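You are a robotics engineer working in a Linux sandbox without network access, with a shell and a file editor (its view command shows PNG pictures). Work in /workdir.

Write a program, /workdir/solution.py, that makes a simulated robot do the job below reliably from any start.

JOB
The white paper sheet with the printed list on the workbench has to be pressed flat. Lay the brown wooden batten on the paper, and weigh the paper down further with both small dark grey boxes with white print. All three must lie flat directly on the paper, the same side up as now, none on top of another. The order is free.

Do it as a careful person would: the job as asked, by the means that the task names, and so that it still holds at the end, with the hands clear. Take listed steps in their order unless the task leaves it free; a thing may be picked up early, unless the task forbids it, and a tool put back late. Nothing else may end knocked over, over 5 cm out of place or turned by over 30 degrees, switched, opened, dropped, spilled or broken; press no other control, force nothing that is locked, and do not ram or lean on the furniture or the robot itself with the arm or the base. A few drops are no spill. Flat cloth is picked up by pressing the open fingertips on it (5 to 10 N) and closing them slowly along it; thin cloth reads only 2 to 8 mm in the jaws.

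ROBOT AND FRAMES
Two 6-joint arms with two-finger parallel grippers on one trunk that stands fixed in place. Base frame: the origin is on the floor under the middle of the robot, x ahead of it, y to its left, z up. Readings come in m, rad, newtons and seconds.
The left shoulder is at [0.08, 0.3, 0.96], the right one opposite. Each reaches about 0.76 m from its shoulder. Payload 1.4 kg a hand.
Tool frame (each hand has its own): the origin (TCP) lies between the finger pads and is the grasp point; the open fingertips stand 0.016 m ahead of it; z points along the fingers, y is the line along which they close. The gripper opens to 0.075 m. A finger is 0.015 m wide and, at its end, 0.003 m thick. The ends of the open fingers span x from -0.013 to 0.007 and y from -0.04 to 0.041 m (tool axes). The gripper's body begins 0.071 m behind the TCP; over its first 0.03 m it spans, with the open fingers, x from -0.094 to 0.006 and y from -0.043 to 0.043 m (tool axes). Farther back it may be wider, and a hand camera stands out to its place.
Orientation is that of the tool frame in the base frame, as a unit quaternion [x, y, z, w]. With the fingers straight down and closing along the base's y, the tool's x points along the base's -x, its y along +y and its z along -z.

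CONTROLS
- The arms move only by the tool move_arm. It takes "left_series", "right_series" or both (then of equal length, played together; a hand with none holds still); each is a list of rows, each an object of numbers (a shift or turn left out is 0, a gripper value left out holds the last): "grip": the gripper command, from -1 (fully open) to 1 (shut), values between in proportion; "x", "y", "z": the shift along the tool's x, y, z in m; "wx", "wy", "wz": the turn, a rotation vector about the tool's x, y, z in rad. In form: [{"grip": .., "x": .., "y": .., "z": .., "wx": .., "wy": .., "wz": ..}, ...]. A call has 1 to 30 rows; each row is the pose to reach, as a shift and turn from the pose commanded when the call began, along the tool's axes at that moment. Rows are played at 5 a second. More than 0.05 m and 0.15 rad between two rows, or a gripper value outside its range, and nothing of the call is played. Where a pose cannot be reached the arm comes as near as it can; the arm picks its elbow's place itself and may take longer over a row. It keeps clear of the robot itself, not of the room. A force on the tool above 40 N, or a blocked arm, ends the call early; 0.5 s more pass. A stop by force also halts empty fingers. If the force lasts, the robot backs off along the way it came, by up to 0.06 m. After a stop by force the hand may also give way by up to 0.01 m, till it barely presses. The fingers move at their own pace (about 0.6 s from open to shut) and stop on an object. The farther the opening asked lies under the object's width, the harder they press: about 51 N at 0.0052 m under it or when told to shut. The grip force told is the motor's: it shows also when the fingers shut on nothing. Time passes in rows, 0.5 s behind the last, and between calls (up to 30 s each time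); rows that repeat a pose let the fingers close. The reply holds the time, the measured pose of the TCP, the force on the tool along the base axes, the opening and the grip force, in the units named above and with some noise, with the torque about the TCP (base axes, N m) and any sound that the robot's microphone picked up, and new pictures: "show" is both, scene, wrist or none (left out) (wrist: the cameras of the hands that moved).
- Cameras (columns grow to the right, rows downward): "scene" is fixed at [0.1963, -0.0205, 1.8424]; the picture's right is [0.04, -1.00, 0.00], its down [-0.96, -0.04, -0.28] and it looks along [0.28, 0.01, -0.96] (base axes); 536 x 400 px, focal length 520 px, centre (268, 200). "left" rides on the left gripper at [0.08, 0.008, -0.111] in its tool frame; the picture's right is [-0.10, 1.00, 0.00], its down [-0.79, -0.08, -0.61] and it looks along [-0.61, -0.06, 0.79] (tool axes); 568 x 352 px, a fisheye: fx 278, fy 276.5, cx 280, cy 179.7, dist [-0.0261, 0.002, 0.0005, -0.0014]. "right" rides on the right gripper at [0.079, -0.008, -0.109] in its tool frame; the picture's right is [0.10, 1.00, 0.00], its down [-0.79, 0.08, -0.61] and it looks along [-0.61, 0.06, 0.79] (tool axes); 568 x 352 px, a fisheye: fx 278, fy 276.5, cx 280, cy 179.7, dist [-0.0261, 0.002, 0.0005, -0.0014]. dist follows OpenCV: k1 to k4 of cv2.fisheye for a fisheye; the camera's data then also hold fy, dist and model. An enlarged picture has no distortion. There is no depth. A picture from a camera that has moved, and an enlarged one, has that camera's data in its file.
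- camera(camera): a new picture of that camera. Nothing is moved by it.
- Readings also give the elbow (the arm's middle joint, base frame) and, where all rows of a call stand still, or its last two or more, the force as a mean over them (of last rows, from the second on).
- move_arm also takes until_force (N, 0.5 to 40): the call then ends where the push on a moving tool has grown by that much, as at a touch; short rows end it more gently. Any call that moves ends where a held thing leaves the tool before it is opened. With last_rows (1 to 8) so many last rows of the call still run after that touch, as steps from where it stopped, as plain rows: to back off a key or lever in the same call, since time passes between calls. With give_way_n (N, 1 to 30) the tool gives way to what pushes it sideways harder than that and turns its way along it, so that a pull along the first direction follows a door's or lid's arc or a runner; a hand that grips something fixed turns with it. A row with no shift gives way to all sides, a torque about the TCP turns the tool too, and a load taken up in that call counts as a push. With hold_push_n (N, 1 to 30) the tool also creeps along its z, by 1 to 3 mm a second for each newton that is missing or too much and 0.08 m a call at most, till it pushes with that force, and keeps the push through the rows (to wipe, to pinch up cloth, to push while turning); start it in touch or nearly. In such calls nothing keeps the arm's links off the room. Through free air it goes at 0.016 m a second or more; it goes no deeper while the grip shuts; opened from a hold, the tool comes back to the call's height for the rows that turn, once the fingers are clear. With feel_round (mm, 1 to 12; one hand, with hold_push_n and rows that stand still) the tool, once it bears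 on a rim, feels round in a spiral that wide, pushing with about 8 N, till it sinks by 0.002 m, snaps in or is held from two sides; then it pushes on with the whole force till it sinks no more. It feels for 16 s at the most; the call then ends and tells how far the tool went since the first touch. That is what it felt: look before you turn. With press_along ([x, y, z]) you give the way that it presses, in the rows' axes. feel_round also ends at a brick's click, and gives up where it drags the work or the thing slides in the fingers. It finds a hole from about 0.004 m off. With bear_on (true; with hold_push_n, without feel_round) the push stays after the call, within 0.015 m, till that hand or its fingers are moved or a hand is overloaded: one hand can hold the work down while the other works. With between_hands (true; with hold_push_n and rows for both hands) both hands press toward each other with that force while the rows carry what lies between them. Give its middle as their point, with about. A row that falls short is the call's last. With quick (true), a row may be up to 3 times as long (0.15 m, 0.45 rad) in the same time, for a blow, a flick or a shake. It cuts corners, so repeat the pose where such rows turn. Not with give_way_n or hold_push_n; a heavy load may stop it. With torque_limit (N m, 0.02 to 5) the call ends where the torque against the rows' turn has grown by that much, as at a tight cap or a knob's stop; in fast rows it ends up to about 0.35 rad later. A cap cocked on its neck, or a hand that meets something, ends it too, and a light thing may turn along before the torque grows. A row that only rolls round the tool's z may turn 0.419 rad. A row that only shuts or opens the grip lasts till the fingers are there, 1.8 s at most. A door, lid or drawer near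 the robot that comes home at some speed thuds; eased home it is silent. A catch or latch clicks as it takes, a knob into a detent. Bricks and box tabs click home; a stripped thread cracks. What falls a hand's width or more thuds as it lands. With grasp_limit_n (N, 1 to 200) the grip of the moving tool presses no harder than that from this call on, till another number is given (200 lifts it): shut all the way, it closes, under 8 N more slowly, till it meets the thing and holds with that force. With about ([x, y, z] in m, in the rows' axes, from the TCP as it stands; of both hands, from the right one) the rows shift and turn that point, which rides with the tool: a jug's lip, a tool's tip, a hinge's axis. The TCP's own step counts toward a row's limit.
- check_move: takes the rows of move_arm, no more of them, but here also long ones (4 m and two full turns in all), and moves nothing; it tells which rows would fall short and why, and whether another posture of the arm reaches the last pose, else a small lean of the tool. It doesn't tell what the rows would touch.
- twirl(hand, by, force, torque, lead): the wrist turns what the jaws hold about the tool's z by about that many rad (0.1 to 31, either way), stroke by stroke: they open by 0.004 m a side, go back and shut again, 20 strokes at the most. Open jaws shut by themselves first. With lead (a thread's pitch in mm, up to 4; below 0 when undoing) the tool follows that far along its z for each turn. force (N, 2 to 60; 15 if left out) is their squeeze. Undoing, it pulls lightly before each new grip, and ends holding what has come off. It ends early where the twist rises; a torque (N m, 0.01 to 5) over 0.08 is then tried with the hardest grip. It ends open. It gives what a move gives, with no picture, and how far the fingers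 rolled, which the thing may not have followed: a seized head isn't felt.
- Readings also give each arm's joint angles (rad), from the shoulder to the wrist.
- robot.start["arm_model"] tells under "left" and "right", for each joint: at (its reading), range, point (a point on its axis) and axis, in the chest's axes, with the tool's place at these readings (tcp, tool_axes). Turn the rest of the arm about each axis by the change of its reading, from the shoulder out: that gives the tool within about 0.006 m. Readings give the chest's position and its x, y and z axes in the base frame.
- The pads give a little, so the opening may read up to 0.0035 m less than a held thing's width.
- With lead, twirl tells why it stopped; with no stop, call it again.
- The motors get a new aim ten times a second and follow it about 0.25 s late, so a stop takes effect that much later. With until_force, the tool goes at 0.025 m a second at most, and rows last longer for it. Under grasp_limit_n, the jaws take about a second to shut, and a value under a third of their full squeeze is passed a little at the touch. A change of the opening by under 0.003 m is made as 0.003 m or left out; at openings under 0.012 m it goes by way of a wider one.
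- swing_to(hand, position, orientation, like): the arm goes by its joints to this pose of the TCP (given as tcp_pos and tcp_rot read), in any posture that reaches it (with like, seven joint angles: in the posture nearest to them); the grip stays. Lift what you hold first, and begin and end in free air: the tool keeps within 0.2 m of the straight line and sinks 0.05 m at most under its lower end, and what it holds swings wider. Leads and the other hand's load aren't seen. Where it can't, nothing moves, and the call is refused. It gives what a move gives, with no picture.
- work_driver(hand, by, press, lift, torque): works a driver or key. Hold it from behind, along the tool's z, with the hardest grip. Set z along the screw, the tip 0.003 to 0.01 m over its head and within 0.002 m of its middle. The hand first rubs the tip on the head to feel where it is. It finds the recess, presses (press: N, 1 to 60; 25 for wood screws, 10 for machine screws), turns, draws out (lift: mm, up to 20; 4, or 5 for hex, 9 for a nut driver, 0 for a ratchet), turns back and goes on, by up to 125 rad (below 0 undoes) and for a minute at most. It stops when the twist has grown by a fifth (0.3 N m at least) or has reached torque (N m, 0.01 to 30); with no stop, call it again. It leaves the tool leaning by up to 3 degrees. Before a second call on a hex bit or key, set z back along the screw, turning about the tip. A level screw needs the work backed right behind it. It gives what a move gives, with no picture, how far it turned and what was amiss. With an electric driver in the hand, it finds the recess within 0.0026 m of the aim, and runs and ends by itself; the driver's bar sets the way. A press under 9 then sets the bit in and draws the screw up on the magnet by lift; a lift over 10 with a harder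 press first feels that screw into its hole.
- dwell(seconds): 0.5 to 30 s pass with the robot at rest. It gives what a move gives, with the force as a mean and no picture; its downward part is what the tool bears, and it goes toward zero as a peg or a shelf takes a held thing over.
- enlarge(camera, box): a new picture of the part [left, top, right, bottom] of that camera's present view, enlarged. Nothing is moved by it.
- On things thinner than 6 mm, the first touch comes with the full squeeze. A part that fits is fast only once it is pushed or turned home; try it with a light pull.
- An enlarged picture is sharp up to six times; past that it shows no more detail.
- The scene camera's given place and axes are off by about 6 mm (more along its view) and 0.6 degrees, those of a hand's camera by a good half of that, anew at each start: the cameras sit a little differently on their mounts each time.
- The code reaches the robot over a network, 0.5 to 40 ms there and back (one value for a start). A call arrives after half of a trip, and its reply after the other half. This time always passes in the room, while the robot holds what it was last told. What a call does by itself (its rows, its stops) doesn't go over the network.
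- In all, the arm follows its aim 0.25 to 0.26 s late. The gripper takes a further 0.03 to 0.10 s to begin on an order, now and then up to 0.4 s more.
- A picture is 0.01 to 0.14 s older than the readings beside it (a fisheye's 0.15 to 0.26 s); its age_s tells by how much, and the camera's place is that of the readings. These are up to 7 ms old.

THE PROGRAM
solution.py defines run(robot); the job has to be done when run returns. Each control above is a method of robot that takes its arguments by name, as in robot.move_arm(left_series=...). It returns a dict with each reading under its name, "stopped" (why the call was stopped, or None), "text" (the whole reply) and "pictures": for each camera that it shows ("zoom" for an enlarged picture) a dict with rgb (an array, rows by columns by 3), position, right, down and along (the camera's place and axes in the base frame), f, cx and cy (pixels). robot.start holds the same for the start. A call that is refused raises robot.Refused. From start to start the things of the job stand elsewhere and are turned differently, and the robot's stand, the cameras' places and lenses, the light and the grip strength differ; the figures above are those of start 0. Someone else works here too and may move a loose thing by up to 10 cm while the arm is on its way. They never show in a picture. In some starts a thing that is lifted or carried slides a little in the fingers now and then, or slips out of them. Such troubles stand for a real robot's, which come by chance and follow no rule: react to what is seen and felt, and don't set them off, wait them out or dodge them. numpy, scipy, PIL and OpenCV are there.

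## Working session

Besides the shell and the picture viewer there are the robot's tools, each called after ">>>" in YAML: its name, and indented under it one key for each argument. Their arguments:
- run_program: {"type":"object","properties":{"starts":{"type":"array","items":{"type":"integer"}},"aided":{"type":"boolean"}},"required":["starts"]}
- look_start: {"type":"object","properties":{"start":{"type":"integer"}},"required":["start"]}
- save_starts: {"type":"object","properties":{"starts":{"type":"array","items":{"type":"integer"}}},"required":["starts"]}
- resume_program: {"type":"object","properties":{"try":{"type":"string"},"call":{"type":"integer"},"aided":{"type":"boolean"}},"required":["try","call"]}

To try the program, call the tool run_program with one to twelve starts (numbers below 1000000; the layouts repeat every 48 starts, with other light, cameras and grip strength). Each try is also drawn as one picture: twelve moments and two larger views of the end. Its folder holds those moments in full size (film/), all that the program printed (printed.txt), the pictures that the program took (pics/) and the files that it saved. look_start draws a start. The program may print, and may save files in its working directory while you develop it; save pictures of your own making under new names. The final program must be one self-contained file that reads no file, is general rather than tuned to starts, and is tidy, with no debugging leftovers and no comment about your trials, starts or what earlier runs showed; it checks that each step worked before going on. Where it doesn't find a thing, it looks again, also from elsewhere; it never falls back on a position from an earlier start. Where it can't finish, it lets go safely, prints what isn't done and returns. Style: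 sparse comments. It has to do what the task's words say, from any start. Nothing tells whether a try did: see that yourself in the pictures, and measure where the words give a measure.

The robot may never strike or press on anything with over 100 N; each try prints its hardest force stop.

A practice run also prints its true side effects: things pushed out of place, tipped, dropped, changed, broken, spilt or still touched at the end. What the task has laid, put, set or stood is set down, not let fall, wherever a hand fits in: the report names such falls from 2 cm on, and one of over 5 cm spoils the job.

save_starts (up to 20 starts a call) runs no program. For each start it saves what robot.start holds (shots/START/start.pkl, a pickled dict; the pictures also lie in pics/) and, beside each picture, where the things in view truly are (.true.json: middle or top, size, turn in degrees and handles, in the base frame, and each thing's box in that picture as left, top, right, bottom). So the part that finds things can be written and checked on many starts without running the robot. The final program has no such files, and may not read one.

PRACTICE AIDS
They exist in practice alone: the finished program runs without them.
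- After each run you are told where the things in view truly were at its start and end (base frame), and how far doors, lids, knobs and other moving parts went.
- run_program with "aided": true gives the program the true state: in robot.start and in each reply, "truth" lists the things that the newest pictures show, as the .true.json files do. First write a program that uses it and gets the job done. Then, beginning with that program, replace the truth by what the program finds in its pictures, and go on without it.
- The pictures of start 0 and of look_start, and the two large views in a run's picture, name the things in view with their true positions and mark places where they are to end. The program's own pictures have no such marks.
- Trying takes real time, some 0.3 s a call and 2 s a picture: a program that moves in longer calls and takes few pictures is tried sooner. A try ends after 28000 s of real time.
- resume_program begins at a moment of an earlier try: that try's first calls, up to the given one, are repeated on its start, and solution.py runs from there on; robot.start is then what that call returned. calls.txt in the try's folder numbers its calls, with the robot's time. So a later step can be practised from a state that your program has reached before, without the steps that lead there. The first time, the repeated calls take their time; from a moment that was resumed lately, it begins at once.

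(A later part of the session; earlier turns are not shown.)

```bash
cd /workdir; cat src/c_arm.py src/d_plan.py
```

```text
# ---------------------------------------------------------------- arms

UPPER_ARM, FOREARM, WRIST, ELBOW_OFFSET = 0.264, 0.2523, 0.074, 0.2402
WRIST_TO_TCP = np.array([0.0435, 0.0, 0.1666])
JOINT_LOW = np.array([-2.583, -1.5359, 0.035, -1.5359, 0.035, -2.0595])
JOINT_HIGH = np.array([3.019, 2.0595, 3.054, 1.5359, 3.1067, 2.0595])
JOINT_FRICTION = np.radians([0.17, 0.75, 0.25, 0.3, 0.3, 0.3])
JOINT_STIFFNESS = np.array([80.0, 80.0, 80.0, 12.0, 10.0, 10.0])
OPEN = 0.075
SQUEEZE = 28
# How far the true hand may be from the read one: joint zeros, the arm's base, and a rest that changes with posture.
ARM_ERROR = spread([0.025] * 6, 0.010, 0.010, 0.004, 0.003, 0.003, 0.01, [0.002] * 3, [0.012] * 3)


class Retry(Exception):
    """A step didn't go as planned; the bench has to be looked at anew."""


def hand_axes(heading, tilt, roll=0.0):
    """Fingers down, swung by tilt toward the heading."""
    return about(2, heading) @ about(1, np.pi - np.asarray(tilt)) @ about(2, roll)


def finger_points(opening):
    """Points on both fingers (first axis), in the tool frame; the first four of each are at its tip."""
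    points = []
    for z, back, thickness in ((0.016, -0.010, 0.003), (0.0, -0.021, 0.005), (-0.02, -0.036, 0.009),
                               (-0.036, -0.055, 0.016), (-0.055, -0.094, 0.028)):
        points += [(x, opening / 2 + y, z) for x in (0.006, back) for y in (0, thickness)]
        points += [((0.006 + back) / 2, opening / 2 + thickness, z)] * (z < 0)
    return np.array([points, np.multiply(points, (1, -1, 1))])


RAIL = np.array(list(itertools.product((0.006, -0.04, -0.094), (-0.046, 0, 0.046), (-0.073,))))
HAND_BODY = np.vstack([RAIL, list(itertools.product((0.078, 0.1), (-0.019, 0.019), (-0.111, -0.133))),
                       list(itertools.product((-0.01, -0.08), (-0.035, 0.035), (-0.13, -0.18, -0.24))),
                       [(0.045, 0, -0.11)]])


class Arm:
    def __init__(self, robot, side):
        self.robot, self.side, self.sign = robot, side, 1 if side == "left" else -1
        self.base = np.array([0.06, 0.3 * self.sign, 0.96])
        self.reply = robot.start
        self.aim, self.aim_known = self.read_pose(), False
        self.trim, self.moving, self.push = np.zeros(6), np.zeros(6), np.zeros(3)
        self.error, self.error_cov = np.zeros(len(ARM_ERROR)), ARM_ERROR.copy()
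        self.last_seen = self.read_pose()
        self.finger_pictures = [robot.start["pictures"][side]]
        self.mount = self.given_mount = inverse(self.aim) @ View(self.finger_pictures[0]).pose

    def forward(self, q):
        q = np.moveaxis(q, -1, 0)
        pose = pose_of(self.base) @ about(2, -self.sign * q[0]) @ pose_of((0.02, 0, 0))
        for angle, length in ((q[1], UPPER_ARM), (q[2] - ELBOW_OFFSET, FOREARM), (q[3] + ELBOW_OFFSET, WRIST)):
            pose = pose @ about(1, angle) @ pose_of((0, 0, length))
        return pose @ about(0, self.sign * (np.pi / 2 - q[4])) @ about(2, -self.sign * q[5]) @ pose_of(WRIST_TO_TCP)

    def backward(self, pose):
        """Joint angles for a pose, and how far the arm is from full stretch."""
        x, z = pose[..., :3, 0], pose[..., :3, 2]
        wrist = pose[..., :3, 3] - pose[..., :3, :3] @ WRIST_TO_TCP - self.base
        yaw = np.arctan2(wrist[..., 1], wrist[..., 0])
        cos, sin = np.cos(yaw), np.sin(yaw)
        swing = np.arcsin(np.clip(z[..., 1] * cos - z[..., 0] * sin, -1, 1))
        pitch = np.arctan2(z[..., 0] * cos + z[..., 1] * sin, z[..., 2]) % (2 * np.pi)
        out = np.hypot(wrist[..., 0], wrist[..., 1]) - 0.02 - WRIST * np.sin(pitch)
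        up = wrist[..., 2] - WRIST * np.cos(pitch)
        span = np.hypot(out, up)
        bend = np.arccos(np.clip((span ** 2 - UPPER_ARM ** 2 - FOREARM ** 2) / (2 * UPPER_ARM * FOREARM), -1, 1))
        shoulder = np.arctan2(out, up) - np.arctan2(FOREARM * np.sin(bend), UPPER_ARM + FOREARM * np.cos(bend))
        unrolled = np.stack([cos * np.cos(pitch), sin * np.cos(pitch), -np.sin(pitch)], -1)
        roll = np.arctan2((x * np.cross(z, unrolled)).sum(-1), (x * unrolled).sum(-1))
        elbow = bend + ELBOW_OFFSET
        return np.stack([-self.sign * yaw, shoulder, elbow, pitch - shoulder - elbow,
                         np.pi / 2 + self.sign * swing, -self.sign * roll], -1), UPPER_ARM + FOREARM - span

    def read_pose(self):
        return pose_of(self.reply[f"{self.side}_tcp_pos"],
                       Rotation.from_quat(self.reply[f"{self.side}_tcp_rot"]).as_matrix())

    def joints(self):
        return self.backward(self.read_pose())[0]

    def opening(self):
        return self.reply[f"{self.side}_grip_width"]

    def pose_with(self, error, q):
        return nudged(np.eye(4), error[6:12]) @ self.forward(q + error[:6]) @ nudged(np.eye(4), error[12:18])

    def pose(self):
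        """Where the hand truly is, as far as its camera has told."""
        return self.pose_with(self.error, self.joints())

    def solve(self, poses):
        base, tool = (inverse(nudged(np.eye(4), self.error[k:k + 6])) for k in (6, 12))
        q, stretch = self.backward(base @ poses @ tool)
        return q - self.error[:6], stretch

    def slack(self, poses):
        """How far within reach the poses are (m); negative where they are not."""
        q, stretch = self.solve(poses)
        limits = np.minimum(q - JOINT_LOW, JOINT_HIGH - q).min(-1)
        return np.minimum(stretch - 0.005, np.where(stretch > 0, (limits - 0.05) * 0.2, 1))

    def drawn_in(self, poses):
        """The poses, moved toward the shoulder as far as it takes to reach them."""
        for _ in range(3):
            inward = (self.base - poses[..., :3, 3] + poses[..., :3, :3] @ WRIST_TO_TCP) * (1, 1, 0)
            lacking = np.maximum(0.0052 - self.solve(poses)[1], 0)
            poses = shifted(poses, inward * (lacking / np.linalg.norm(inward, axis=-1))[..., None])
        return poses

    def yield_to(self, q, force):
        """How far the soft joints give when the fingertips push with this force."""
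        tips = self.forward(q[:, None] + np.vstack([np.zeros(6), 1e-5 * np.eye(6)])) @ (0, 0, 0.016, 1)
        return np.einsum("njk,nk->nj", (tips[:, 1:, :3] - tips[:, :1, :3]) / 1e-5, force) / JOINT_STIFFNESS

    def send(self, poses, grip=None, **options):
        aims = [self.aim]
        for pose in poses:
            step = step_between(aims[-1], pose)
            aims.extend(line(aims[-1], pose, 1 + int(max(np.linalg.norm(step[:3]) / 0.045, np.linalg.norm(step[3:]) / 0.14))))
        for first in range(1, len(aims), 30):
            rows = []
            for step in inverse(self.aim) @ aims[first:first + 30]:
                rows.append(dict(zip(("x", "y", "z", "wx", "wy", "wz"), step_between(np.eye(4), step).tolist())))
                if grip is not None:
                    rows[-1]["grip"] = float(np.clip(1 - 2 * grip / OPEN, -1, 1))
            self.reply = self.robot.move_arm(**{f"{self.side}_series": rows}, **options)
            self.aim = aims[first:first + 30][-1]
            if self.reply["stopped"] or "out of reach" in self.reply["text"]:
                log_line(self.reply["text"]) #D
                self.aim, self.aim_known, self.trim, self.push = self.read_pose(), False, np.zeros(6), np.zeros(3)
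                raise Retry(self.reply["stopped"] or "a pose was out of reach")

    def follow(self, poses, pace=0.025, grip=None, push=None, touching=False):
        """Goes through the poses, pace (m) a row, leading each joint by its friction and by the push (N), which stays."""
        poses = self.drawn_in(np.reshape(poses, (-1, 4, 4)))
        corners = np.vstack([self.joints(), self.solve(poses)[0].clip(JOINT_LOW + 0.03, JOINT_HIGH - 0.03)])
        moves = np.linalg.norm(np.diff(self.forward(corners)[:, :3, 3], axis=0), axis=1)
        times = np.cumsum(np.r_[0, np.maximum(moves / pace, np.abs(np.diff(corners, axis=0)).sum(1) / 0.12) + 1e-6])
        change = np.zeros(3) if push is None else push - self.push
        ramp = 1 + int(np.linalg.norm(change))
        ticks = np.linspace(0, times[-1], max(int(times[-1]) + 1, ramp) + 1)
        q = np.column_stack([np.interp(ticks, times, column) for column in corners.T])
        lead, start = [], q[0]
        for row in q[1:]:
            began = np.abs(row - start) > 0.001
            self.moving, start = np.where(began, np.sign(row - start), self.moving), np.where(began, row, start)
            lead.append(self.moving * JOINT_FRICTION + self.trim)
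        pushes = self.push + np.outer(np.minimum(np.arange(1, len(q)) / ramp, 1), change)
        aims, self.push = q[1:] + lead + self.yield_to(q[1:], pushes), pushes[-1]
        aims[:, 2] = np.maximum(aims[:, 2], ELBOW_OFFSET + 0.22)
        self.send(self.forward(np.vstack([aims, aims[-1]])), grip)
        if not touching:
            gain = np.clip(q[-1, 2] - ELBOW_OFFSET, 0.4, 1) / 2
            self.trim = np.clip(self.trim + gain * (q[-1] - self.joints()), -0.03, 0.03)
        log_move(self, poses[-1], q[-1]) #D

    def go(self, pose, pace, **options):
        self.follow(line(self.pose(), pose), pace, **options)

    def settle(self, pose):
        for _ in range(4):
            miss = (inverse(self.drawn_in(pose)) @ self.pose())[:3, 3]
            if np.linalg.norm(miss / (0.004, 0.002, 0.004)) > 1:
                self.follow(pose, 0.006)

    def set_grip(self, opening):
        self.send(np.array([self.aim] * 5), opening, grasp_limit_n=SQUEEZE)

    def park(self, aside=0.0):
        pose = pose_of((0.30 - aside / 2, self.sign * (0.33 + aside), 1.0)) @ hand_axes(0, 0.3)
        self.follow(pose, 0.03, OPEN, np.zeros(3))
        if not self.aim_known:
            self.reply = self.robot.swing_to(hand=self.side, position=pose[:3, 3].tolist(),
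                                             orientation=Rotation.from_matrix(pose[:3, :3]).as_quat().tolist())
            self.aim, self.aim_known, self.trim = pose, True, np.zeros(6)

    def view(self):
        self.send(self.aim[None], show="wrist")
        picture = self.reply["pictures"][self.side]
        if self.opening() > OPEN - 0.001 and len(self.finger_pictures) < 4:
            self.finger_pictures.append(picture)
            self.find_mount()
        view = View(picture, self.pose() @ self.mount)
        for part in (*finger_points(self.opening()), RAIL * (1, 1.3, 0.86)):
            view.ignore(apply(inverse(self.mount), part))
        view.usable[300:, 100:470] = 0
        return view

    def find_mount(self):
        """Finds how the camera sits from the fingers, which stay sharp when its pictures are averaged."""
        mean = np.exp(np.mean([np.log(picture["rgb"] + 10.0) for picture in self.finger_pictures], axis=0)) - 10
        fit = EdgeFit(View(dict(self.finger_pictures[0], rgb=mean)), ["fingers"],
                      lambda x: inverse(nudged(self.given_mount, x))[None],
                      spread([0.003] * 3, [0.003] * 3)).run((4, 2))
        log_line("   mount", self.side, fit.x * 1000, fit.matched / fit.seen) #D
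        if fit.matched[0] > 0.6 * fit.seen[0]:
            self.mount = nudged(self.given_mount, fit.x)

    def locate(self, view, things, held=()):
        """Fits the hand's error and the lying things to a picture, and returns the fit and the things."""
        q, count = self.joints(), len(self.error)
        travel = step_between(self.last_seen, self.read_pose()) * np.repeat((1, 0.2), 3)
        keep = np.r_[np.ones(12), np.full(6, 0.9 * np.exp(-np.linalg.norm(travel) / 0.15))]
        error, cov = self.error * keep, self.error_cov * np.outer(keep, keep) + ARM_ERROR * (1.01 - keep ** 2)

        def moved(x):
            return [Thing(thing.kind, slid(thing.pose, step)) for thing, step in zip(things, x[count:].reshape(-1, 3))]

        def poses(x):
            to_camera = inverse(self.pose_with(error + x[:count], q) @ self.mount)
            return np.array([to_camera @ thing.pose for thing in moved(x)] +
                            [inverse(self.mount) @ thing.pose for thing in held])

        leeway = [spread(0.002, 0.002, 0.001 / HALF[thing.kind][0]) for thing in things]
        fit = EdgeFit(view, [thing.kind for thing in things], poses, block_diag(cov, *leeway),
                      [thing.kind for thing in held]).run((7, 4, 2))
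        good = fit.matched.sum() > 0.45 * fit.seen.sum() + 8
        if good:
            self.error, self.error_cov, self.last_seen = error + fit.x[:count], fit.cov[:count, :count], self.read_pose()
        log_fit(self, view, things, held, poses(fit.x), fit, good) #D
        return good, fit, moved(fit.x)

    def find_in_hand(self, view, held):
        """The held thing (its pose in the tool frame) as the picture shows it, or None."""
        fit = EdgeFit(view, [held.kind], lambda x: (inverse(self.mount) @ nudged(held.pose, x))[None],
                      spread(0.005, 0.001, 0.005, 0.015, 0.08, 0.015)).run((7, 4, 2))
        log_line("   in hand", fit.x[:3] * 1000, np.degrees(fit.x[3:]), fit.matched, fit.seen) #D
        return Thing(held.kind, nudged(held.pose, fit.x)) if fit.matched[0] > 0.4 * fit.seen[0] + 5 else None


# ---------------------------------------------------------------- planning

GRIP_OFFSETS = {"box": (0.0, -0.010, -0.018, -0.028), "batten": (0.0, -0.03, -0.055, 0.03, 0.055, -0.08)}
LIFT = 0.025
CLEAR_OF_TOP = 0.036
# How the shut hand may push: tilt and roll (degrees), and the fingertips' height over the bench.
LEANS = np.array([(38, 0, 0.009), (48, 0, 0.011), (57, 90, 0.009), (57, -90, 0.009), (68, 90, 0.016), (68, -90, 0.016)])
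FINGER_RADIUS = 0.004
STRIDE = 0.003
FAR = 40

# Hold and tools are tool poses in the thing's frame.
Carry = namedtuple("Carry", "arm index hold target final")
Push = namedtuple("Push", "arm index tools")


def holds_for(kind):
    """All level grasps across the thing's width, and how much each is disliked."""
    flip, tilt, offset = np.array(list(itertools.product(
        (0, np.pi), np.radians((-12, 3, 15, 25, 33, 39, 45, 50, 55)), GRIP_OFFSETS[kind]))).T
    height = np.maximum(0.0235, 0.0125 + 0.1 * np.sin(tilt) - 0.111 * np.cos(tilt))
    place = np.column_stack([offset, 0 * offset, height - HALF[kind][2]])
    dislike = 0.3 * (tilt / tilt.max()) ** 6 + 0.3 * (offset / offset.min()) ** 2
    return about(2, flip) @ pose_of(place) @ hand_axes(0, tilt), dislike


def backed_off(tools, height):
    """The tool poses raised by this height and drawn back along the fingers."""
    back = -tools[..., :3, 2] * (1, 1, 0) / np.maximum(-tools[..., 2:3, 2], 0.65)
    return shifted(tools, height * (UP + back))


def rim_of(kind):
    """Points along the lower edges of a thing."""
    a, b, c = HALF[kind]
    along, across = np.linspace(-a, a, int(a / 0.008) + 1), np.linspace(-b, b, int(b / 0.008) + 1)
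    return np.array([(x, y, -c) for x in along for y in (-b, b)] + [(x, y, -c) for x in (-a, a) for y in across[1:-1]])


def release_opening(kind):
    return min(OPEN, 2 * HALF[kind][1] + 0.014)


def on_paper(thing, paper):
    beyond = np.abs(apply(inverse(paper.pose), corners_of(thing))[:, :2]).max(0) - HALF["paper"][:2]
< truncated lines 282-323 >
def planar(steps):
    return pose_of(steps * (1, 1, 0)) @ about(2, steps[..., 2])


class Planner:
    """Chooses the next move. Efforts under 1 stand for grasps that can be made."""

    def __init__(self, arms, bench, paper, things, setbacks):
        self.arms, self.bench, self.paper, self.things = arms, bench, paper, things
        self.due, self.variety = due(things, paper), 0.2 * max(setbacks - 1, 0)
        self.random = np.random.default_rng(int(arms[0].reply["time_s"] + arms[1].reply["time_s"]))

    def others(self, index, things=None):
        return [thing for other, thing in enumerate(things or self.things) if other != index]

    def room(self, points, obstacles):
        gaps = [distance_to(thing.kind, thing.pose, points) for thing in obstacles]
        return np.min([self.bench.clear_of_clutter(points), *gaps], axis=(0, -1))

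    def hand_room(self, tools, opening, obstacles):
        fingers, body = apply(tools, np.vstack(finger_points(opening))), apply(tools, HAND_BODY)
        return np.min([self.room(fingers, obstacles) - 0.005, self.room(body, obstacles) - 0.008,
                       body[..., 2].min(-1) - BENCH_Z - 0.007], axis=0)

    def efforts(self, arm, kind, poses, obstacles, opening):
        """The effort of each grasp (last axis) on a thing at these poses."""
        holds, dislike = holds_for(kind)
        tools = poses[..., None, :, :] @ holds
        away = backed_off(tools, CLEAR_OF_TOP)
        margin = np.min([arm.slack(stage) for stage in (tools, shifted(tools, UP * LIFT), away)], axis=0)
        near = margin > -0.03
        room = np.minimum(*(self.hand_room(stage[near], opening, obstacles) for stage in (tools, away)))
        margin[near] = np.where(room < 0, np.minimum(margin[near], 0) + np.maximum(room, -0.02), margin[near])
        return dislike + 15 * (0.03 - np.minimum(margin, 0.03)) + (margin < 0.003) + 10 * np.maximum(-margin, 0)

    def places(self, kind, side, end):
        """Poses on the paper: the batten along one long edge, the boxes in the corners at the other."""
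        if kind == "batten":
            u, v, yaw = 0, side * 0.051, np.array([0, np.pi])
        else:
            yaw = np.radians(np.arange(0, 360, 15))
            extent = np.abs(about(2, yaw)[:, :2, :2]) @ HALF[kind][:2]
            u, v = end * (0.090 - extent[:, 0]), -side * (0.068 - extent[:, 1])
        return pose_of(self.paper.pose[:3, 3] * (1, 1, 0)) @ about(2, yaw_of(self.paper.pose)) @ lying(kind, u, v, yaw)

    def placing(self, kind, places, obstacles):
        """The effort by arm, place and grasp."""
        askew = 0.15 * np.abs(np.sin(2 * (yaw_of(places) - yaw_of(self.paper.pose))))
        askew += 9 * (self.room(apply(places, rim_of(kind)), obstacles) < 0.010)
        return np.array([self.efforts(arm, kind, places, obstacles, release_opening(kind)) + askew[:, None]
                         for arm in self.arms])

    def remaining(self, kind, poses, placing, obstacles):
        """Roughly how many more moves it takes before a thing at these poses can be carried to its place."""
        picking = np.array([self.efforts(arm, kind, poses, obstacles, OPEN) for arm in self.arms])
        best = placing.min(1)[:, None]
        direct = np.where(best < 1, picking + 0.5 * best, 99).min((0, 2))
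        distance = np.min([np.linalg.norm((poses[:, :3, 3] - arm.base)[:, :2], axis=1) for arm in self.arms], axis=0)
        easiest = picking.min((0, 2))
        easiest += (easiest >= 1) * FAR * np.maximum(distance - 0.64, 0)
        return np.minimum(direct, easiest + 1.3 + 0.5 * best.min()) + 99 * (best.min() >= 1)

    def crowding(self, thing, laid, obstacles):
        """What it costs that others lie in the way of the carry, or of a hand that has to push the thing first."""
        def count(end, width):
            way = np.linspace(thing.pose[:3, 3], np.r_[end[:2], thing.pose[2, 3]], 12)
            return sum(distance_to(other.kind, other.pose, way).min() < width for other in obstacles)

        inward = min((arm.base - thing.pose[:3, 3] for arm in self.arms), key=np.linalg.norm)
        to_push = min(self.efforts(arm, thing.kind, thing.pose, [], OPEN).min() for arm in self.arms) >= 1
        return 0.4 * count(laid.pose[:3, 3], 0.04) + to_push * count(thing.pose[:3, 3] + 0.35 * inward, 0.07)

    def first_steps(self):
        """Which thing to take next and where to, best first, judged by whole orders of laying."""
        indices, steps = range(len(self.things)), {}
        orders = [order for count in indices for order in itertools.permutations(indices, count + 1)
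                  if set(self.due) <= set(order)]
        for side, end in itertools.product((-1, 1), repeat=2):
            after = {(): (0, self.things)}
            for order in orders:
                for count, index in enumerate(order):
                    total, things = after[order[:count]]
                    if order[:count + 1] in after:
                        continue
                    thing, obstacles = things[index], self.others(index, things)
                    places = self.places(thing.kind, side, end * (-1) ** index)
                    placing = self.placing(thing.kind, places, obstacles)
                    laid = Thing(thing.kind, places[placing.min((0, 2)).argmin()])
                    cost = self.remaining(thing.kind, thing.pose[None], placing, obstacles)[0]
                    cost += self.crowding(thing, laid, obstacles) + 1
                    if index not in self.due:
                        cost += 1 if np.linalg.norm((laid.pose - thing.pose)[:2, 3]) > 0.025 else 999
                    after[order[:count + 1]] = (total + cost * (1 - 0.02 * count),
                                                [laid if other == index else things[other] for other in indices])
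                key = order[0], side, end * (-1) ** order[0] * (self.things[order[0]].kind == "box")
                steps[key] = min(steps.get(key, 9999), after[order][0])
        log_line("  steps", sorted((round(float(v), 2), k) for k, v in steps.items())[:5]) #D
        ranked = sorted(steps, key=steps.get)
        return [step for step in ranked if step == ranked[0] or step[0] in self.due]

    def carry_path(self, arm, kind, hold, start, end, obstacles):
        """Tool poses that take a lifted thing over the bench, as low as the way allows; None if there are none."""
        share = np.linspace(0, 1, 25)
        turn = (yaw_of(end) - yaw_of(start) + np.pi) % (2 * np.pi) - np.pi
        line = end[:3, 3] - start[:3, 3]
        across, rim = np.cross(UP, line) / (np.linalg.norm(line) + 0.01), rim_of(kind)
        for height, bow, timing, swept in itertools.product((LIFT, 0.055, 0.072), (0, 0.04, -0.04, 0.08, -0.08),
                                                            (1, 0.5, 2.5), (turn, turn - 2 * np.pi * np.sign(turn))):
            x, y, _ = (start[:3, 3] + np.outer(share, line) + np.outer(bow * np.sin(np.pi * share), across)).T
            flat = lying(kind, x, y, yaw_of(start) + swept * share ** timing)
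            rise = np.linspace(LIFT, height, 4)
            poses = shifted(flat[np.r_[[0] * 4, :25, [24] * 4]], np.outer(np.r_[rise, [height] * 25, rise[::-1]], UP))
            tools = arm.drawn_in(poses @ hold)
            if arm.slack(tools).min() < -0.002 or np.abs(np.diff(arm.solve(tools)[0], axis=0)).max() > 0.7:
                continue
            poses = tools @ inverse(hold)
            room = np.minimum(self.room(apply(poses, rim), obstacles) - 0.014,
                              self.hand_room(tools, 2 * HALF[kind][1], obstacles) - 0.004)
            over = self.bench.inside(poses[:, :3, 3]) - 0.03
            if all(gap.min() >= min(0, gap[0], gap[-1]) - 0.001 for gap in (room, over)):
                return tools
        return None

    def best_carry(self, index, targets, costs, final):
        """The cheapest carry that has a free way; costs go by arm, target and grasp."""
        thing, holds = self.things[index], holds_for(self.things[index].kind)[0]
        for rank in np.argsort(costs + self.variety * self.random.random(costs.shape), axis=None)[:12]:
            arm, target, hold = np.unravel_index(rank, costs.shape)
            if costs[arm, target, hold] < 50 and self.carry_path(self.arms[arm], thing.kind, holds[hold], thing.pose,
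                                                                 targets[target], self.others(index)) is not None:
                return costs[arm, target, hold], Carry(self.arms[arm], index, holds[hold], targets[target], final)
        return np.inf, None

    def best_relay(self, index, picking, placing):
        """A carry to a free spot from where the thing is easier to take on."""
        kind, obstacles = self.things[index].kind, self.others(index)
        spots = lying(kind, *self.random.uniform((0.36, -0.3, -np.pi), (0.72, 0.3, np.pi), (3000, 3)).T)
        rims = apply(spots, rim_of(kind))
        spots = spots[(self.bench.inside(rims).min(1) > 0.012) & (self.room(rims, obstacles) > 0.02)][:500]
        setting = np.array([self.efforts(arm, kind, spots, obstacles, release_opening(kind)) for arm in self.arms])
        costs = np.where((setting < 1) & (picking < 1), 0.5 * (setting + picking), 99)
        costs += (self.remaining(kind, spots, placing, obstacles) + 0.6 +
                  0.3 * (self.room(apply(spots, rim_of(kind)), [self.paper]) < 0.01) +
                  np.linalg.norm((spots - self.things[index].pose)[:, :2, 3], axis=1))[:, None]
        return self.best_carry(index, spots, costs, False) if len(spots) else (np.inf, None)

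    def push_starts(self, arm, thing, count=40000):
        """Random tool poses with the shut fingers beside a thing (in its frame), and the pushing edges' tips and lengths."""
        half, to_thing = HALF[thing.kind], inverse(thing.pose)
        tilt, roll, height = self.random.choice(LEANS, count).T
        tilt, roll = np.radians(tilt), np.radians(roll)
        heading = np.arctan2(*(thing.pose[:3, 3] - arm.base)[1::-1]) + self.random.uniform(-1, 1, count)
        axes = hand_axes(heading - yaw_of(thing.pose), tilt, roll)
        spot = self.random.uniform(-1, 1, (count, 3)) * (half + 0.04)
        spot[:, 2] = height + FINGER_RADIUS - half[2]
        tips = np.column_stack([0.002 - 0.006 * np.cos(roll), 0 * roll, 0 * roll + 0.012])
        tools = shifted(axes, spot - apply(axes, tips[:, None])[:, 0])
        tip = spot[:, :2] @ (1, 1j)
        edge = -axes[:, :2, 2] @ (1, 1j) * (2 * half[2] - height) / np.cos(tilt)
        gap = np.abs(nearest_contact(half, tip, edge)[1]) - FINGER_RADIUS
        good = (gap > 0.009) & (gap < 0.016) & (arm.slack(thing.pose @ tools) > 0.001)
        return tools[good][:1500], tip[good][:1500], edge[good][:1500]

    def best_push(self, arm, index, placing):
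        thing, others = self.things[index], self.others(index)
        half, rim = HALF[thing.kind], rim_of(thing.kind)
        tools, tip, edge = (np.repeat(part, 4, 0) for part in self.push_starts(arm, thing))
        if not len(tools):
            return np.inf, None
        gap = nearest_contact(half, tip, edge)[1]
        way = gap / np.abs(gap) * np.exp(1j * self.random.uniform(-0.9, 0.9, len(tip)))
        stages = np.array([pushed(half[:2], tip + miss * way, edge, way, friction)
                           for miss, friction in ((0, 0.35), (0.003j, 0.2), (-0.003j, 0.2))])
        lengths = 5 * STRIDE * np.arange(stages.shape[2])
        tools = shifted(tools[:, None], lengths[:, None] * np.column_stack([way.real, way.imag, 0 * way.real])[:, None])

        grid = np.array([0.008, 0.008, 0.12])
        cells, lookup = np.unique(np.rint(stages / grid).reshape(-1, 3), axis=0, return_inverse=True)
        lookup, poses = lookup.reshape(stages.shape[:3]), thing.pose @ planar(cells * grid)
        rims = apply(poses, rim)
        gaps = np.array([self.room(rims, others) - 0.012, self.room(rims, [self.paper]) - 0.008,
                         self.bench.inside(rims).min(-1) - 0.015])
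        free = (gaps >= np.minimum(gaps[:, lookup[0, 0, 0], None], 0) - 0.001).all(0)
        slack = np.minimum.accumulate(arm.slack(thing.pose @ tools), 1)
        possible = np.logical_and.accumulate(free[lookup].all(0), 1) & (slack > 0.001)
        values, needed = np.full(len(cells), 99.0), np.unique(lookup[:, possible])
        for part in np.array_split(needed, 1 + len(needed) // 200):
            values[part] = self.remaining(thing.kind, poses[part], placing, others)
        costs = np.where(possible, values[lookup].mean(0), np.inf) + 0.7 + 3 * lengths + 0.3 * (1 + tools[..., 2, 2])
        costs += 12 * np.maximum(0.025 - slack, 0) + self.variety * self.random.random((len(costs), 1))
        costs[:, :2] = np.inf
        for rank in np.argsort(costs, axis=None)[:600]:
            option, last = np.unravel_index(rank, costs.shape)
            path, moved = tools[option, :last + 1], planar(stages[0, option, :last + 1])
            stops = thing.pose @ np.vstack([path, backed_off(path[[0, -1]], CLEAR_OF_TOP)])
            backs = np.vstack([finger_points(0)[:, 6:][finger_points(0)[:, 6:, 0] < 0], HAND_BODY])
            if costs[option, last] < 50 and self.hand_room(stops, 0, others).min() > 0 and \
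                    distance_to(thing.kind, moved, apply(path, backs)).min() > 0.002:
                log_push(thing.pose @ moved[-1], tip[option], edge[option], way[option], last, costs[option, last]) #D
                return costs[option, last], Push(arm, index, path[[0, -1]])
        return np.inf, None

    def next_move(self):
        fallback = np.inf, None
        for index, side, end in self.first_steps()[:6]:
            thing, obstacles = self.things[index], self.others(index)
            places = self.places(thing.kind, side, end)
            placing = self.placing(thing.kind, places, obstacles)
            picking = np.array([self.efforts(arm, thing.kind, thing.pose[None], obstacles, OPEN) for arm in self.arms])
            _, move = self.best_carry(index, places, np.where((picking < 1) & (placing < 1), picking + placing, 99), True)
            if move:
                return move
            on_bench = distance_to("paper", self.paper.pose, apply(thing.pose, rim_of(thing.kind))).min() > 0.002
            options = [(np.inf, None)] + [self.best_push(arm, index, placing) for arm in self.arms if on_bench]
            if picking.min() < 1:
                options.append(self.best_relay(index, picking, placing))
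            cost, move = min(options, key=lambda option: option[0])
            gain = self.remaining(thing.kind, thing.pose[None], placing, obstacles)[0] + 1.2 - cost
            log_line("  prep", index, side, end, [round(float(o[0]), 2) for o in options], "gain", gain) #D
            if gain > 0:
                return move
            fallback = min(fallback, (-gain, move), key=lambda option: option[0])
        return fallback[1]
```

```bash
cd /workdir; cat src/e_job.py src/z_dev.py; cat my/build.py my/ed.py my/brief.sh my/show.sh; ls my runs
```

```text
# ---------------------------------------------------------------- the job

WANTED = {"box": 2, "batten": 1, "paper": 1}
WEIGHT = {"box": 2.0, "batten": 1.3}
MOST_MOVES = 13


class Job:
    def __init__(self, robot):
        self.robot = robot
        self.arms = [Arm(robot, side) for side in ("left", "right")]
        self.bench, self.paper, self.things = None, None, []
        self.held = None
        self.setbacks = 0

    def planner(self):
        return Planner(self.arms, self.bench, self.paper, self.things, self.setbacks)

    def enlarged(self, view, things):
        pixels = view.project(np.vstack([corners_of(thing) for thing in things]))
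        low = np.maximum(pixels.min(0) - 12, 0)
        high = np.minimum(pixels.max(0) + 12, view.usable.shape[::-1])
        return View(self.robot.enlarge(camera="scene", box=[int(edge) for edge in (*low, *high)])["pictures"]["zoom"])

    def lookout(self, arm, target):
        """Takes the hand to where its camera sees the bench around the target."""
        toward = target[:2] - arm.base[:2]
        heading, distance = np.arctan2(toward[1], toward[0]), np.linalg.norm(toward)
        spot = arm.base[:2] + toward / distance * np.clip(distance - 0.07, 0.33, 0.45)
        arm.follow(pose_of((*spot, BENCH_Z + 0.12)) @ hand_axes(heading, 0.35), 0.03)
        return arm.view()

    def views(self):
        """Pictures of the bench, from ever more places."""
        for aside in (0.0, 0.12):
            if aside:
                for arm in self.arms:
                    arm.park(aside)
            view = View(self.robot.camera(camera="scene")["pictures"]["scene"])
            self.bench = Bench(view)
            yield view
        for arm, across in itertools.product(self.arms, (0.2, -0.1)):
            view = self.lookout(arm, np.array([0.6, arm.sign * across]))
            arm.park()
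            yield view

    def survey(self):
        found = []

        def missing(kind):
            return WANTED[kind] - sum(thing.kind == kind for thing in found)

        def solids():
            return [thing for thing in found if thing.kind != "paper"]

        def confirm(view, guesses):
            if guesses and view.dist is None:
                view = self.enlarged(view, [guess for guess, _ in guesses])
            for guess, likeness in guesses:
                taken = any(distance_to(thing.kind, thing.pose, guess.pose[None, :3, 3]) < 0 for thing in solids())
                if missing(guess.kind) and (guess.kind == "paper" or not taken):
                    thing, share = fit_lying(view, guess, solids())
                    log_line("   fit", guess.kind, round(float(likeness), 2), round(share, 2)) #D
                    if share + min(likeness, 0.5) > 0.75:
                        found.append(thing)
            log_survey(self, view, found) #D

        for view in self.views():
            guesses = [guess for kind, count in (("box", 3), ("batten", 1)) if missing(kind)
                       for guess in likely_places(view, self.bench, kind, count)]
            confirm(view, guesses + [(self.paper, 0.05)] * bool(self.paper and missing("paper")))
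            if missing("paper"):
                confirm(view, likely_places(view, self.bench, "paper", 1, solids()))
            if not any(map(missing, WANTED)):
                break
        self.bench.map_clutter(found)
        self.paper = next((thing for thing in found if thing.kind == "paper"), None)
        self.things = [thing for kind in ("box", "batten") for thing in found if thing.kind == kind]

    def look(self, arm, wanted, view=None):
        """Corrects the hand's pose and the things' from the hand camera; wanted (an index, -1 the paper) must show."""
        everything = [*self.things, self.paper]
        lying_ones = [index for index in range(len(everything)) if not self.held or index != self.held[0]]
        good, fit, seen = arm.locate(view or arm.view(), [everything[index] for index in lying_ones],
                                     self.held[1:] if self.held else ())
        if wanted is not None:
            slot = lying_ones.index(wanted % len(everything))
            if not good or fit.matched[slot] < 0.35 * fit.seen[slot] + 4:
                raise Retry(f"the {everything[wanted].kind} is not where it was")
        if good:
            for index, thing in zip(lying_ones, seen):
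                everything[index] = thing
            *self.things, self.paper = everything

    def take_bearings(self, arm):
        arm.error_cov = ARM_ERROR.copy()
        self.look(arm, None, self.lookout(arm, self.paper.pose[:3, 3]))
        arm.park()

    def approach(self, arm, index, tool, opening):
        """Brings the hand just over a tool pose at a thing, looking whether the thing is there."""
        arm.follow(backed_off(self.things[index].pose @ tool, 0.07), 0.03, opening)
        self.look(arm, index)
        for _ in range(3):
            arm.go(backed_off(self.things[index].pose @ tool, CLEAR_OF_TOP), 0.01)
            self.look(arm, index)
            over = arm.drawn_in(backed_off(self.things[index].pose @ tool, CLEAR_OF_TOP))
            if np.linalg.norm(step_between(over, arm.pose())[:2]) < 0.005:
                break

    def pick(self, arm, index, hold):
        self.approach(arm, index, hold, OPEN)
        kind, pose = self.things[index]
        if arm.slack(pose @ hold) < -0.002:
            raise Retry(f"the {kind} is out of reach")
        arm.go(pose @ hold, 0.006)
        arm.settle(pose @ hold)
        log_line("  at grasp", (inverse(pose @ hold) @ arm.pose())[:3, 3] * 1000, "z", (arm.pose() - pose @ hold)[2, 3] * 1000) #D
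        in_hand = inverse(arm.pose()) @ pose
        in_hand[1, 3] = 0
        arm.set_grip(0)
        if abs(arm.opening() - 2 * HALF[kind][1]) > 0.006:
            raise Retry(f"the fingers missed the {kind}")
        self.held = index, Thing(kind, in_hand)
        arm.go(shifted(arm.pose(), UP * LIFT), 0.006, push=WEIGHT[kind] * UP)

    def holding(self, arm):
        return bool(self.held) and arm.opening() > 2 * HALF[self.held[1].kind][1] - 0.008

    def check_hold(self, arm, wanted=None):
        """Looks how the thing sits in the fingers now; returns the hold."""
        index, held = self.held
        view = arm.view()
        if not self.holding(arm):
            raise Retry(f"the {held.kind} slipped out")
        self.held = index, arm.find_in_hand(view, held) or held
        self.look(arm, wanted, view)
        return inverse(self.held[1].pose)

    def resting_tool(self, arm, target, planned):
        """The tool pose that has the held thing resting at the target, as level as the arm can hold it."""
        kind, pose = self.held[1]
        for share in (0, 0.33, 0.67, 1):
            tool = target @ inverse(pose)
            tool = nudged(tool, step_between(tool, target @ planned) * np.repeat((0, share), 3))
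            corners = corners_of(Thing(kind, tool @ pose))
            tool = shifted(tool, np.r_[target[:2, 3] - corners[:, :2].mean(0), BENCH_Z + 0.001 - corners[:, 2].min()])
            if arm.slack(tool) > -0.002 and apply(tool, HAND_BODY)[:, 2].min() > BENCH_Z + 0.008:
                break
        return tool

    def set_down(self, arm, tool):
        arm.go(shifted(tool, -0.002 * UP), 0.004, touching=True)
        arm.follow(shifted(tool, -0.002 * UP), push=np.zeros(3), touching=True)
        log_line("  down", step_between(tool, arm.pose())[:3] * 1000) #D
        arm.set_grip(release_opening(self.held[1].kind))
        self.held = None
        arm.go(backed_off(arm.pose(), CLEAR_OF_TOP + 0.006), 0.007, touching=True)

    def place(self, arm, target, planned, final):
        index, kind = self.held[0], self.held[1].kind
        on_sheet = inverse(self.paper.pose) @ target
        hold = self.check_hold(arm)
        start, planner = arm.pose() @ inverse(hold), self.planner()
        for way in (hold, planned):
            path = planner.carry_path(arm, kind, way, start, self.paper.pose @ on_sheet, planner.others(index))
            if path is not None:
                break
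        else:
            raise Retry("there is no way to the place")
        log_line("  carry height", (path[:, 2, 3].max() - path[0, 2, 3] + LIFT) * 1000) #D
        arm.follow(path, 0.015)
        for height in (0.012, 0.008, 0.008):
            self.check_hold(arm, -1 if final else None)
            tool = self.resting_tool(arm, self.paper.pose @ on_sheet, planned)
            miss = step_between(tool, arm.pose())
            log_line("  over place", miss[:3] * 1000, np.degrees(miss[3:])) #D
            if np.linalg.norm(miss[:2]) < 0.004 and miss[2] < 0.016:
                break
            arm.go(shifted(tool, UP * height), 0.006)
        self.set_down(arm, tool)

    def push(self, arm, index, tools):
        self.approach(arm, index, tools[0], 0)
        start, end = self.things[index].pose @ tools
        if min(arm.slack(start), arm.slack(end)) < -0.004:
            raise Retry(f"the {self.things[index].kind} is out of reach")
        arm.go(start, 0.006)
        arm.settle(start)
        log_line("  at start", step_between(start, arm.pose())[:3] * 1000) #D
        arm.follow(line(start, end), 0.004, touching=True)
        log_line("  at end", step_between(end, arm.pose())[:3] * 1000); DEV["pushed"] = start, arm.pose() #D
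        clear = shifted(end, 0.006 * (start - end)[:3, 3] / np.linalg.norm((start - end)[:3, 3]))
        arm.follow([clear, *line(clear, backed_off(clear, CLEAR_OF_TOP))], 0.007)

    def make(self, move):
        if isinstance(move, Push):
            self.push(*move)
        else:
            self.pick(move.arm, move.index, move.hold)
            self.place(move.arm, move.target, move.hold, move.final)

    def withdraw(self, arm):
        """Puts back whatever the hand still holds and takes the hand off the bench."""
        if self.held:
            arm.set_grip(0)
        if self.holding(arm):
            index, held = self.held
            origin = self.things[index].pose @ inverse(held.pose)
            high = 0.05 * UP * (np.linalg.norm((origin - arm.pose())[:2, 3]) > 0.02)
            start, end = shifted(arm.pose(), high), shifted(origin, LIFT * UP + high)
            arm.follow([start, *line(start, end, 10)], 0.015, push=WEIGHT[held.kind] * UP)
            self.set_down(arm, origin)
        self.held = None
        if 0.02 < arm.opening() and arm.reply[f"{arm.side}_grip_force"] > 1:
            arm.set_grip(min(OPEN, arm.opening() + 0.014))
        height = arm.pose()[2, 3] - BENCH_Z
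        if height < 0.085:
            arm.go(backed_off(arm.pose(), 0.09 - height), 0.012, push=np.zeros(3))
        arm.park()

    def attempt(self, step, *arguments):
        try:
            step(*arguments)
        except (Retry, self.robot.Refused) as reason:
            print(f"Trying anew: {reason}")
            log_line("RETRY", reason) #D
            return False
        return True

    def undone(self):
        if not self.paper:
            return ["the paper was not found"]
        return [f"a {self.things[index].kind} does not lie on the paper" for index in due(self.things, self.paper)] + \
               [f"a {kind} was not found" for kind in ("box", "batten")
                for _ in range(WANTED[kind] - sum(thing.kind == kind for thing in self.things))]

    def begin(self):
        for arm in self.arms:
            arm.send(line(arm.aim, shifted(arm.aim, 0.1 * UP)), OPEN)
            arm.park()
        self.survey()
        for arm in self.arms if self.paper else ():
            self.take_bearings(arm)

    def advance(self):
        """Makes one move and tells whether the bench shows it."""
        move = self.paper and due(self.things, self.paper) and self.planner().next_move()
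        if not move:
            self.attempt(self.survey)
            return False
        log_plan(self, move) #D
        before = self.things[move.index]
        made = self.attempt(self.make, move)
        any(self.attempt(self.withdraw, move.arm) for _ in range(3))
        self.attempt(self.survey)
        log_result(self, move, before) #D
        if not made and self.setbacks and self.paper:
            self.attempt(self.take_bearings, move.arm)
        return made and not any(same_place(before, thing) for thing in self.things)

    def work(self):
        self.attempt(self.begin)
        for _ in range(MOST_MOVES):
            if not self.undone() or self.setbacks > 5:
                break
            self.setbacks = 0 if self.advance() else self.setbacks + 1


def run(robot):
    robot = log_start(robot) #D
    job = Job(robot)
    job.work()
    undone = job.undone()
    print(f"Not done: {'; '.join(undone)}." if undone else "The batten and both boxes lie on the paper.")


import pickle as _pickle, time as _time
np.set_printoptions(suppress=True, linewidth=220, precision=2)
DEV = {"n": 0, "log": [], "truth": None, "t": 0, "fits": []}


def log_line(*a):
    print(*a, file=open("dbg.txt", "a"))


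class Spy:
    def __init__(self, robot):
        self._r = robot
        self.start, self.Refused = robot.start, robot.Refused

    def __getattr__(self, name):
        def call(**k):
            r = getattr(self._r, name)(**k)
            DEV["t"] = r.get("time_s", DEV["t"]); DEV["calls"] = DEV.get("calls", 0) + 1
            if r.get("pictures"):
                DEV["log"].append((name, {a: b for a, b in r.items()}))
                DEV["truth"] = r.get("truth")
            return r
        return call


def log_start(robot):
    return Spy(robot)


_run = run


def run(robot):
    try:
        _run(robot)
    finally:
        _pickle.dump((DEV["log"], DEV["fits"]), open("log.pkl", "wb"))


def log_move(arm, pose, q):
    e = step_between(pose, arm.pose())
    log_line("     mv", DEV["calls"], DEV["t"], e[:3] * 1000, "dq", np.degrees(arm.joints() - q), "trim", np.degrees(arm.trim),
             "F", arm.reply[arm.side + "_contact_force"], arm.opening())


def _truth():
    return [(t["name"][-3:], t["centre"], t.get("yaw"), t.get("tilt")) for t in DEV["truth"] or [] if t["name"][-3:] in ("box", "ten", "ist")]


def _save(im, tag):
    DEV["n"] += 1
    cv2.putText(im, f"{DEV['n']} {tag} t={DEV['t']}", (4, 14), 0, .45, (0, 255, 255), 1)
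    cv2.imwrite(f"v{DEV['n']:03d}.jpg", im)


def _draw(im, view, kind, pose, col):
    points = outline(kind, inverse(pose)[:3, 3])[0]
    for p in view.pixels(apply(pose, points)):
        if 0 <= p[0] < im.shape[1] and 0 <= p[1] < im.shape[0] and view.usable[int(p[1]), int(p[0])]:
            cv2.circle(im, tuple(np.int32(np.rint(p * 16))), 10, col, -1, 16, 4)


def log_fit(arm, view, things, held, poses, fit, good):
    im = np.uint8(view.rgb[..., ::-1]).copy()
    for thing, pose in zip([*things, *held], poses):
        _draw(im, view, thing.kind, pose, (0, 255, 0) if good else (0, 0, 255))
    _save(im, arm.side)
    DEV["fits"].append(dict(n=DEV["n"], log=len(DEV["log"]) - 1, side=arm.side, mount=arm.mount, before=view.pose, after=arm.pose(), opening=arm.opening(),
                            things=[tuple(t) for t in things], held=[tuple(t) for t in held], poses=poses))
    e = step_between(arm.read_pose(), arm.pose()); d = step_between(view.pose @ inverse(arm.mount), arm.pose())
    log_line(f"   look v{DEV['n']}", good, "err", e[:3] * 1000, np.degrees(e[3:]), "change", d[:3] * 1000, np.degrees(d[3:]), np.rint(fit.matched), np.rint(fit.seen))
    if DEV["truth"]: log_line("       truth", _truth())


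def log_survey(job, view, found):
    im = np.uint8(view.rgb[..., ::-1]).copy()
    for thing in found:
        _draw(im, view, thing.kind, inverse(view.pose) @ thing.pose, (0, 255, 0))
    _save(im, "survey")
    log_line(f" survey v{DEV['n']}", [(t.kind, (t.pose[:2, 3] * 1000).round().tolist(), round(float(np.degrees(yaw_of(t.pose))), 1)) for t in found])
    if DEV["truth"]: log_line("       truth", _truth())


def log_push(end, tip, edge, way, last, cost):
    DEV.setdefault("push", []).append((end, tip, edge, way, last))


def _xy(pose):
    return f"({pose[0, 3] * 1000:.0f},{pose[1, 3] * 1000:.0f},{np.degrees(yaw_of(pose)) % 180:.0f})"


def log_plan(job, move):
    thing = job.things[move.index]
    if isinstance(move, Push):
        way = np.exp(1j * np.angle((move.tools[1] - move.tools[0])[:2, 3] @ (1, 1j)))
        DEV["chosen"] = end, tip, edge, way, last = [p for p in DEV["push"] if abs(p[3] - way) < 1e-6][-1]
        tool, tag = move.tools[0], f"PUSH tip {tip * 1000:.0f} way {np.degrees(np.angle(way)):.0f} len {last * 15}"
    else:
        end, tool, tag = move.target, move.hold, ("CARRY" if move.final else "RELAY") + f" off {np.linalg.norm(move.hold[:2, 3]) * 1000:.0f}"
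    DEV["end"] = end
    DEV["head"] = f"{tag} {thing.kind} {move.arm.side} tilt {np.degrees(np.arccos(-tool[2, 2])):.0f} slack {move.arm.slack(thing.pose @ tool) * 1000:.0f} {_xy(thing.pose)} -> {_xy(end)}"
    log_line("plan", DEV["head"], "call", DEV["calls"]); DEV["call0"] = DEV["calls"]


def log_result(job, move, before):
    near = [t for t in job.things if t.kind == before.kind]
    got = min(near, key=lambda t: np.linalg.norm((t.pose - DEV["end"])[:2, 3]), default=None)
    log_line("PLAN", DEV["call0"], DEV["head"], "got", got and _xy(got.pose))
    if got and isinstance(move, Push):
        DEV["fits"].append(dict(push=DEV["chosen"], kind=before.kind, before=before.pose, after=got.pose, tools=move.tools, real=DEV.get("pushed")))
import sys,re
s=''.join(open('/workdir/src/'+f).read() for f in('a_geom.py','b_vision.py','c_arm.py','d_plan.py','e_job.py'))
if 'final' in sys.argv: s=''.join(l for l in s.splitlines(True) if not l.rstrip().endswith('#D'))
else: s+=open('/workdir/src/z_dev.py').read()
open('/workdir/solution.py','w').write(s); compile(s,'s','exec'); print(len(s.splitlines()),'lines')
def sub(f,a,b,n=1):
    s=open(f).read(); assert s.count(a)>=1,(f,a); open(f,'w').write(s.replace(a,b) if n==0 else s.replace(a,b,n))
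def cut(f,a,b,new):
    s=open(f).read(); i=s.index(a); j=s.index(b,i) if b else len(s); open(f,'w').write(s[:i]+new+s[j:])
G,V,A,P,J,Z=('/workdir/src/'+f for f in('a_geom.py','b_vision.py','c_arm.py','d_plan.py','e_job.py','z_dev.py'))
#!/bin/bash
for d in "$@"; do echo "== $d"; grep "PLAN\|RETRY\|False\|stopped\|Stopped" $d/dbg.txt | cut -c1-${W:-150}; done
#!/bin/bash
# usage: show.sh run  -> short log
for d in "$@"; do echo "== $d"; grep -v "     mv\|  truth\|mount\|  steps" $d/dbg.txt | cut -c1-${W:-170}; done
my:
__pycache__
base0.py
base1.py
brief.sh
build.py
ed.py
fing.py
kin0.py
lib.py
m0.png
m1.png
m2.png
m3.png
mont.py
p0.png
p0.txt
p1.png
p1.txt
reach.py
show.sh
side.py
src_v1
stats.py
stiff.py
t.png
t_box.py
t_box2.py
t_det.py
t_f.py
t_f2.py
t_f3.py
t_f4.py
t_j.py
t_plan.py
t_st.py
t_v.py
tile.py
vis0.py

runs:
004_start0
005_start0
005_start2
006_start0
007_start0
008_start0
009_start6
010_start6
011_start1
011_start2
011_start6
012_start0
012_start10
012_start3
012_start4
012_start5
012_start7
012_start8
012_start9
013_start45
013_start7
014_start45
```

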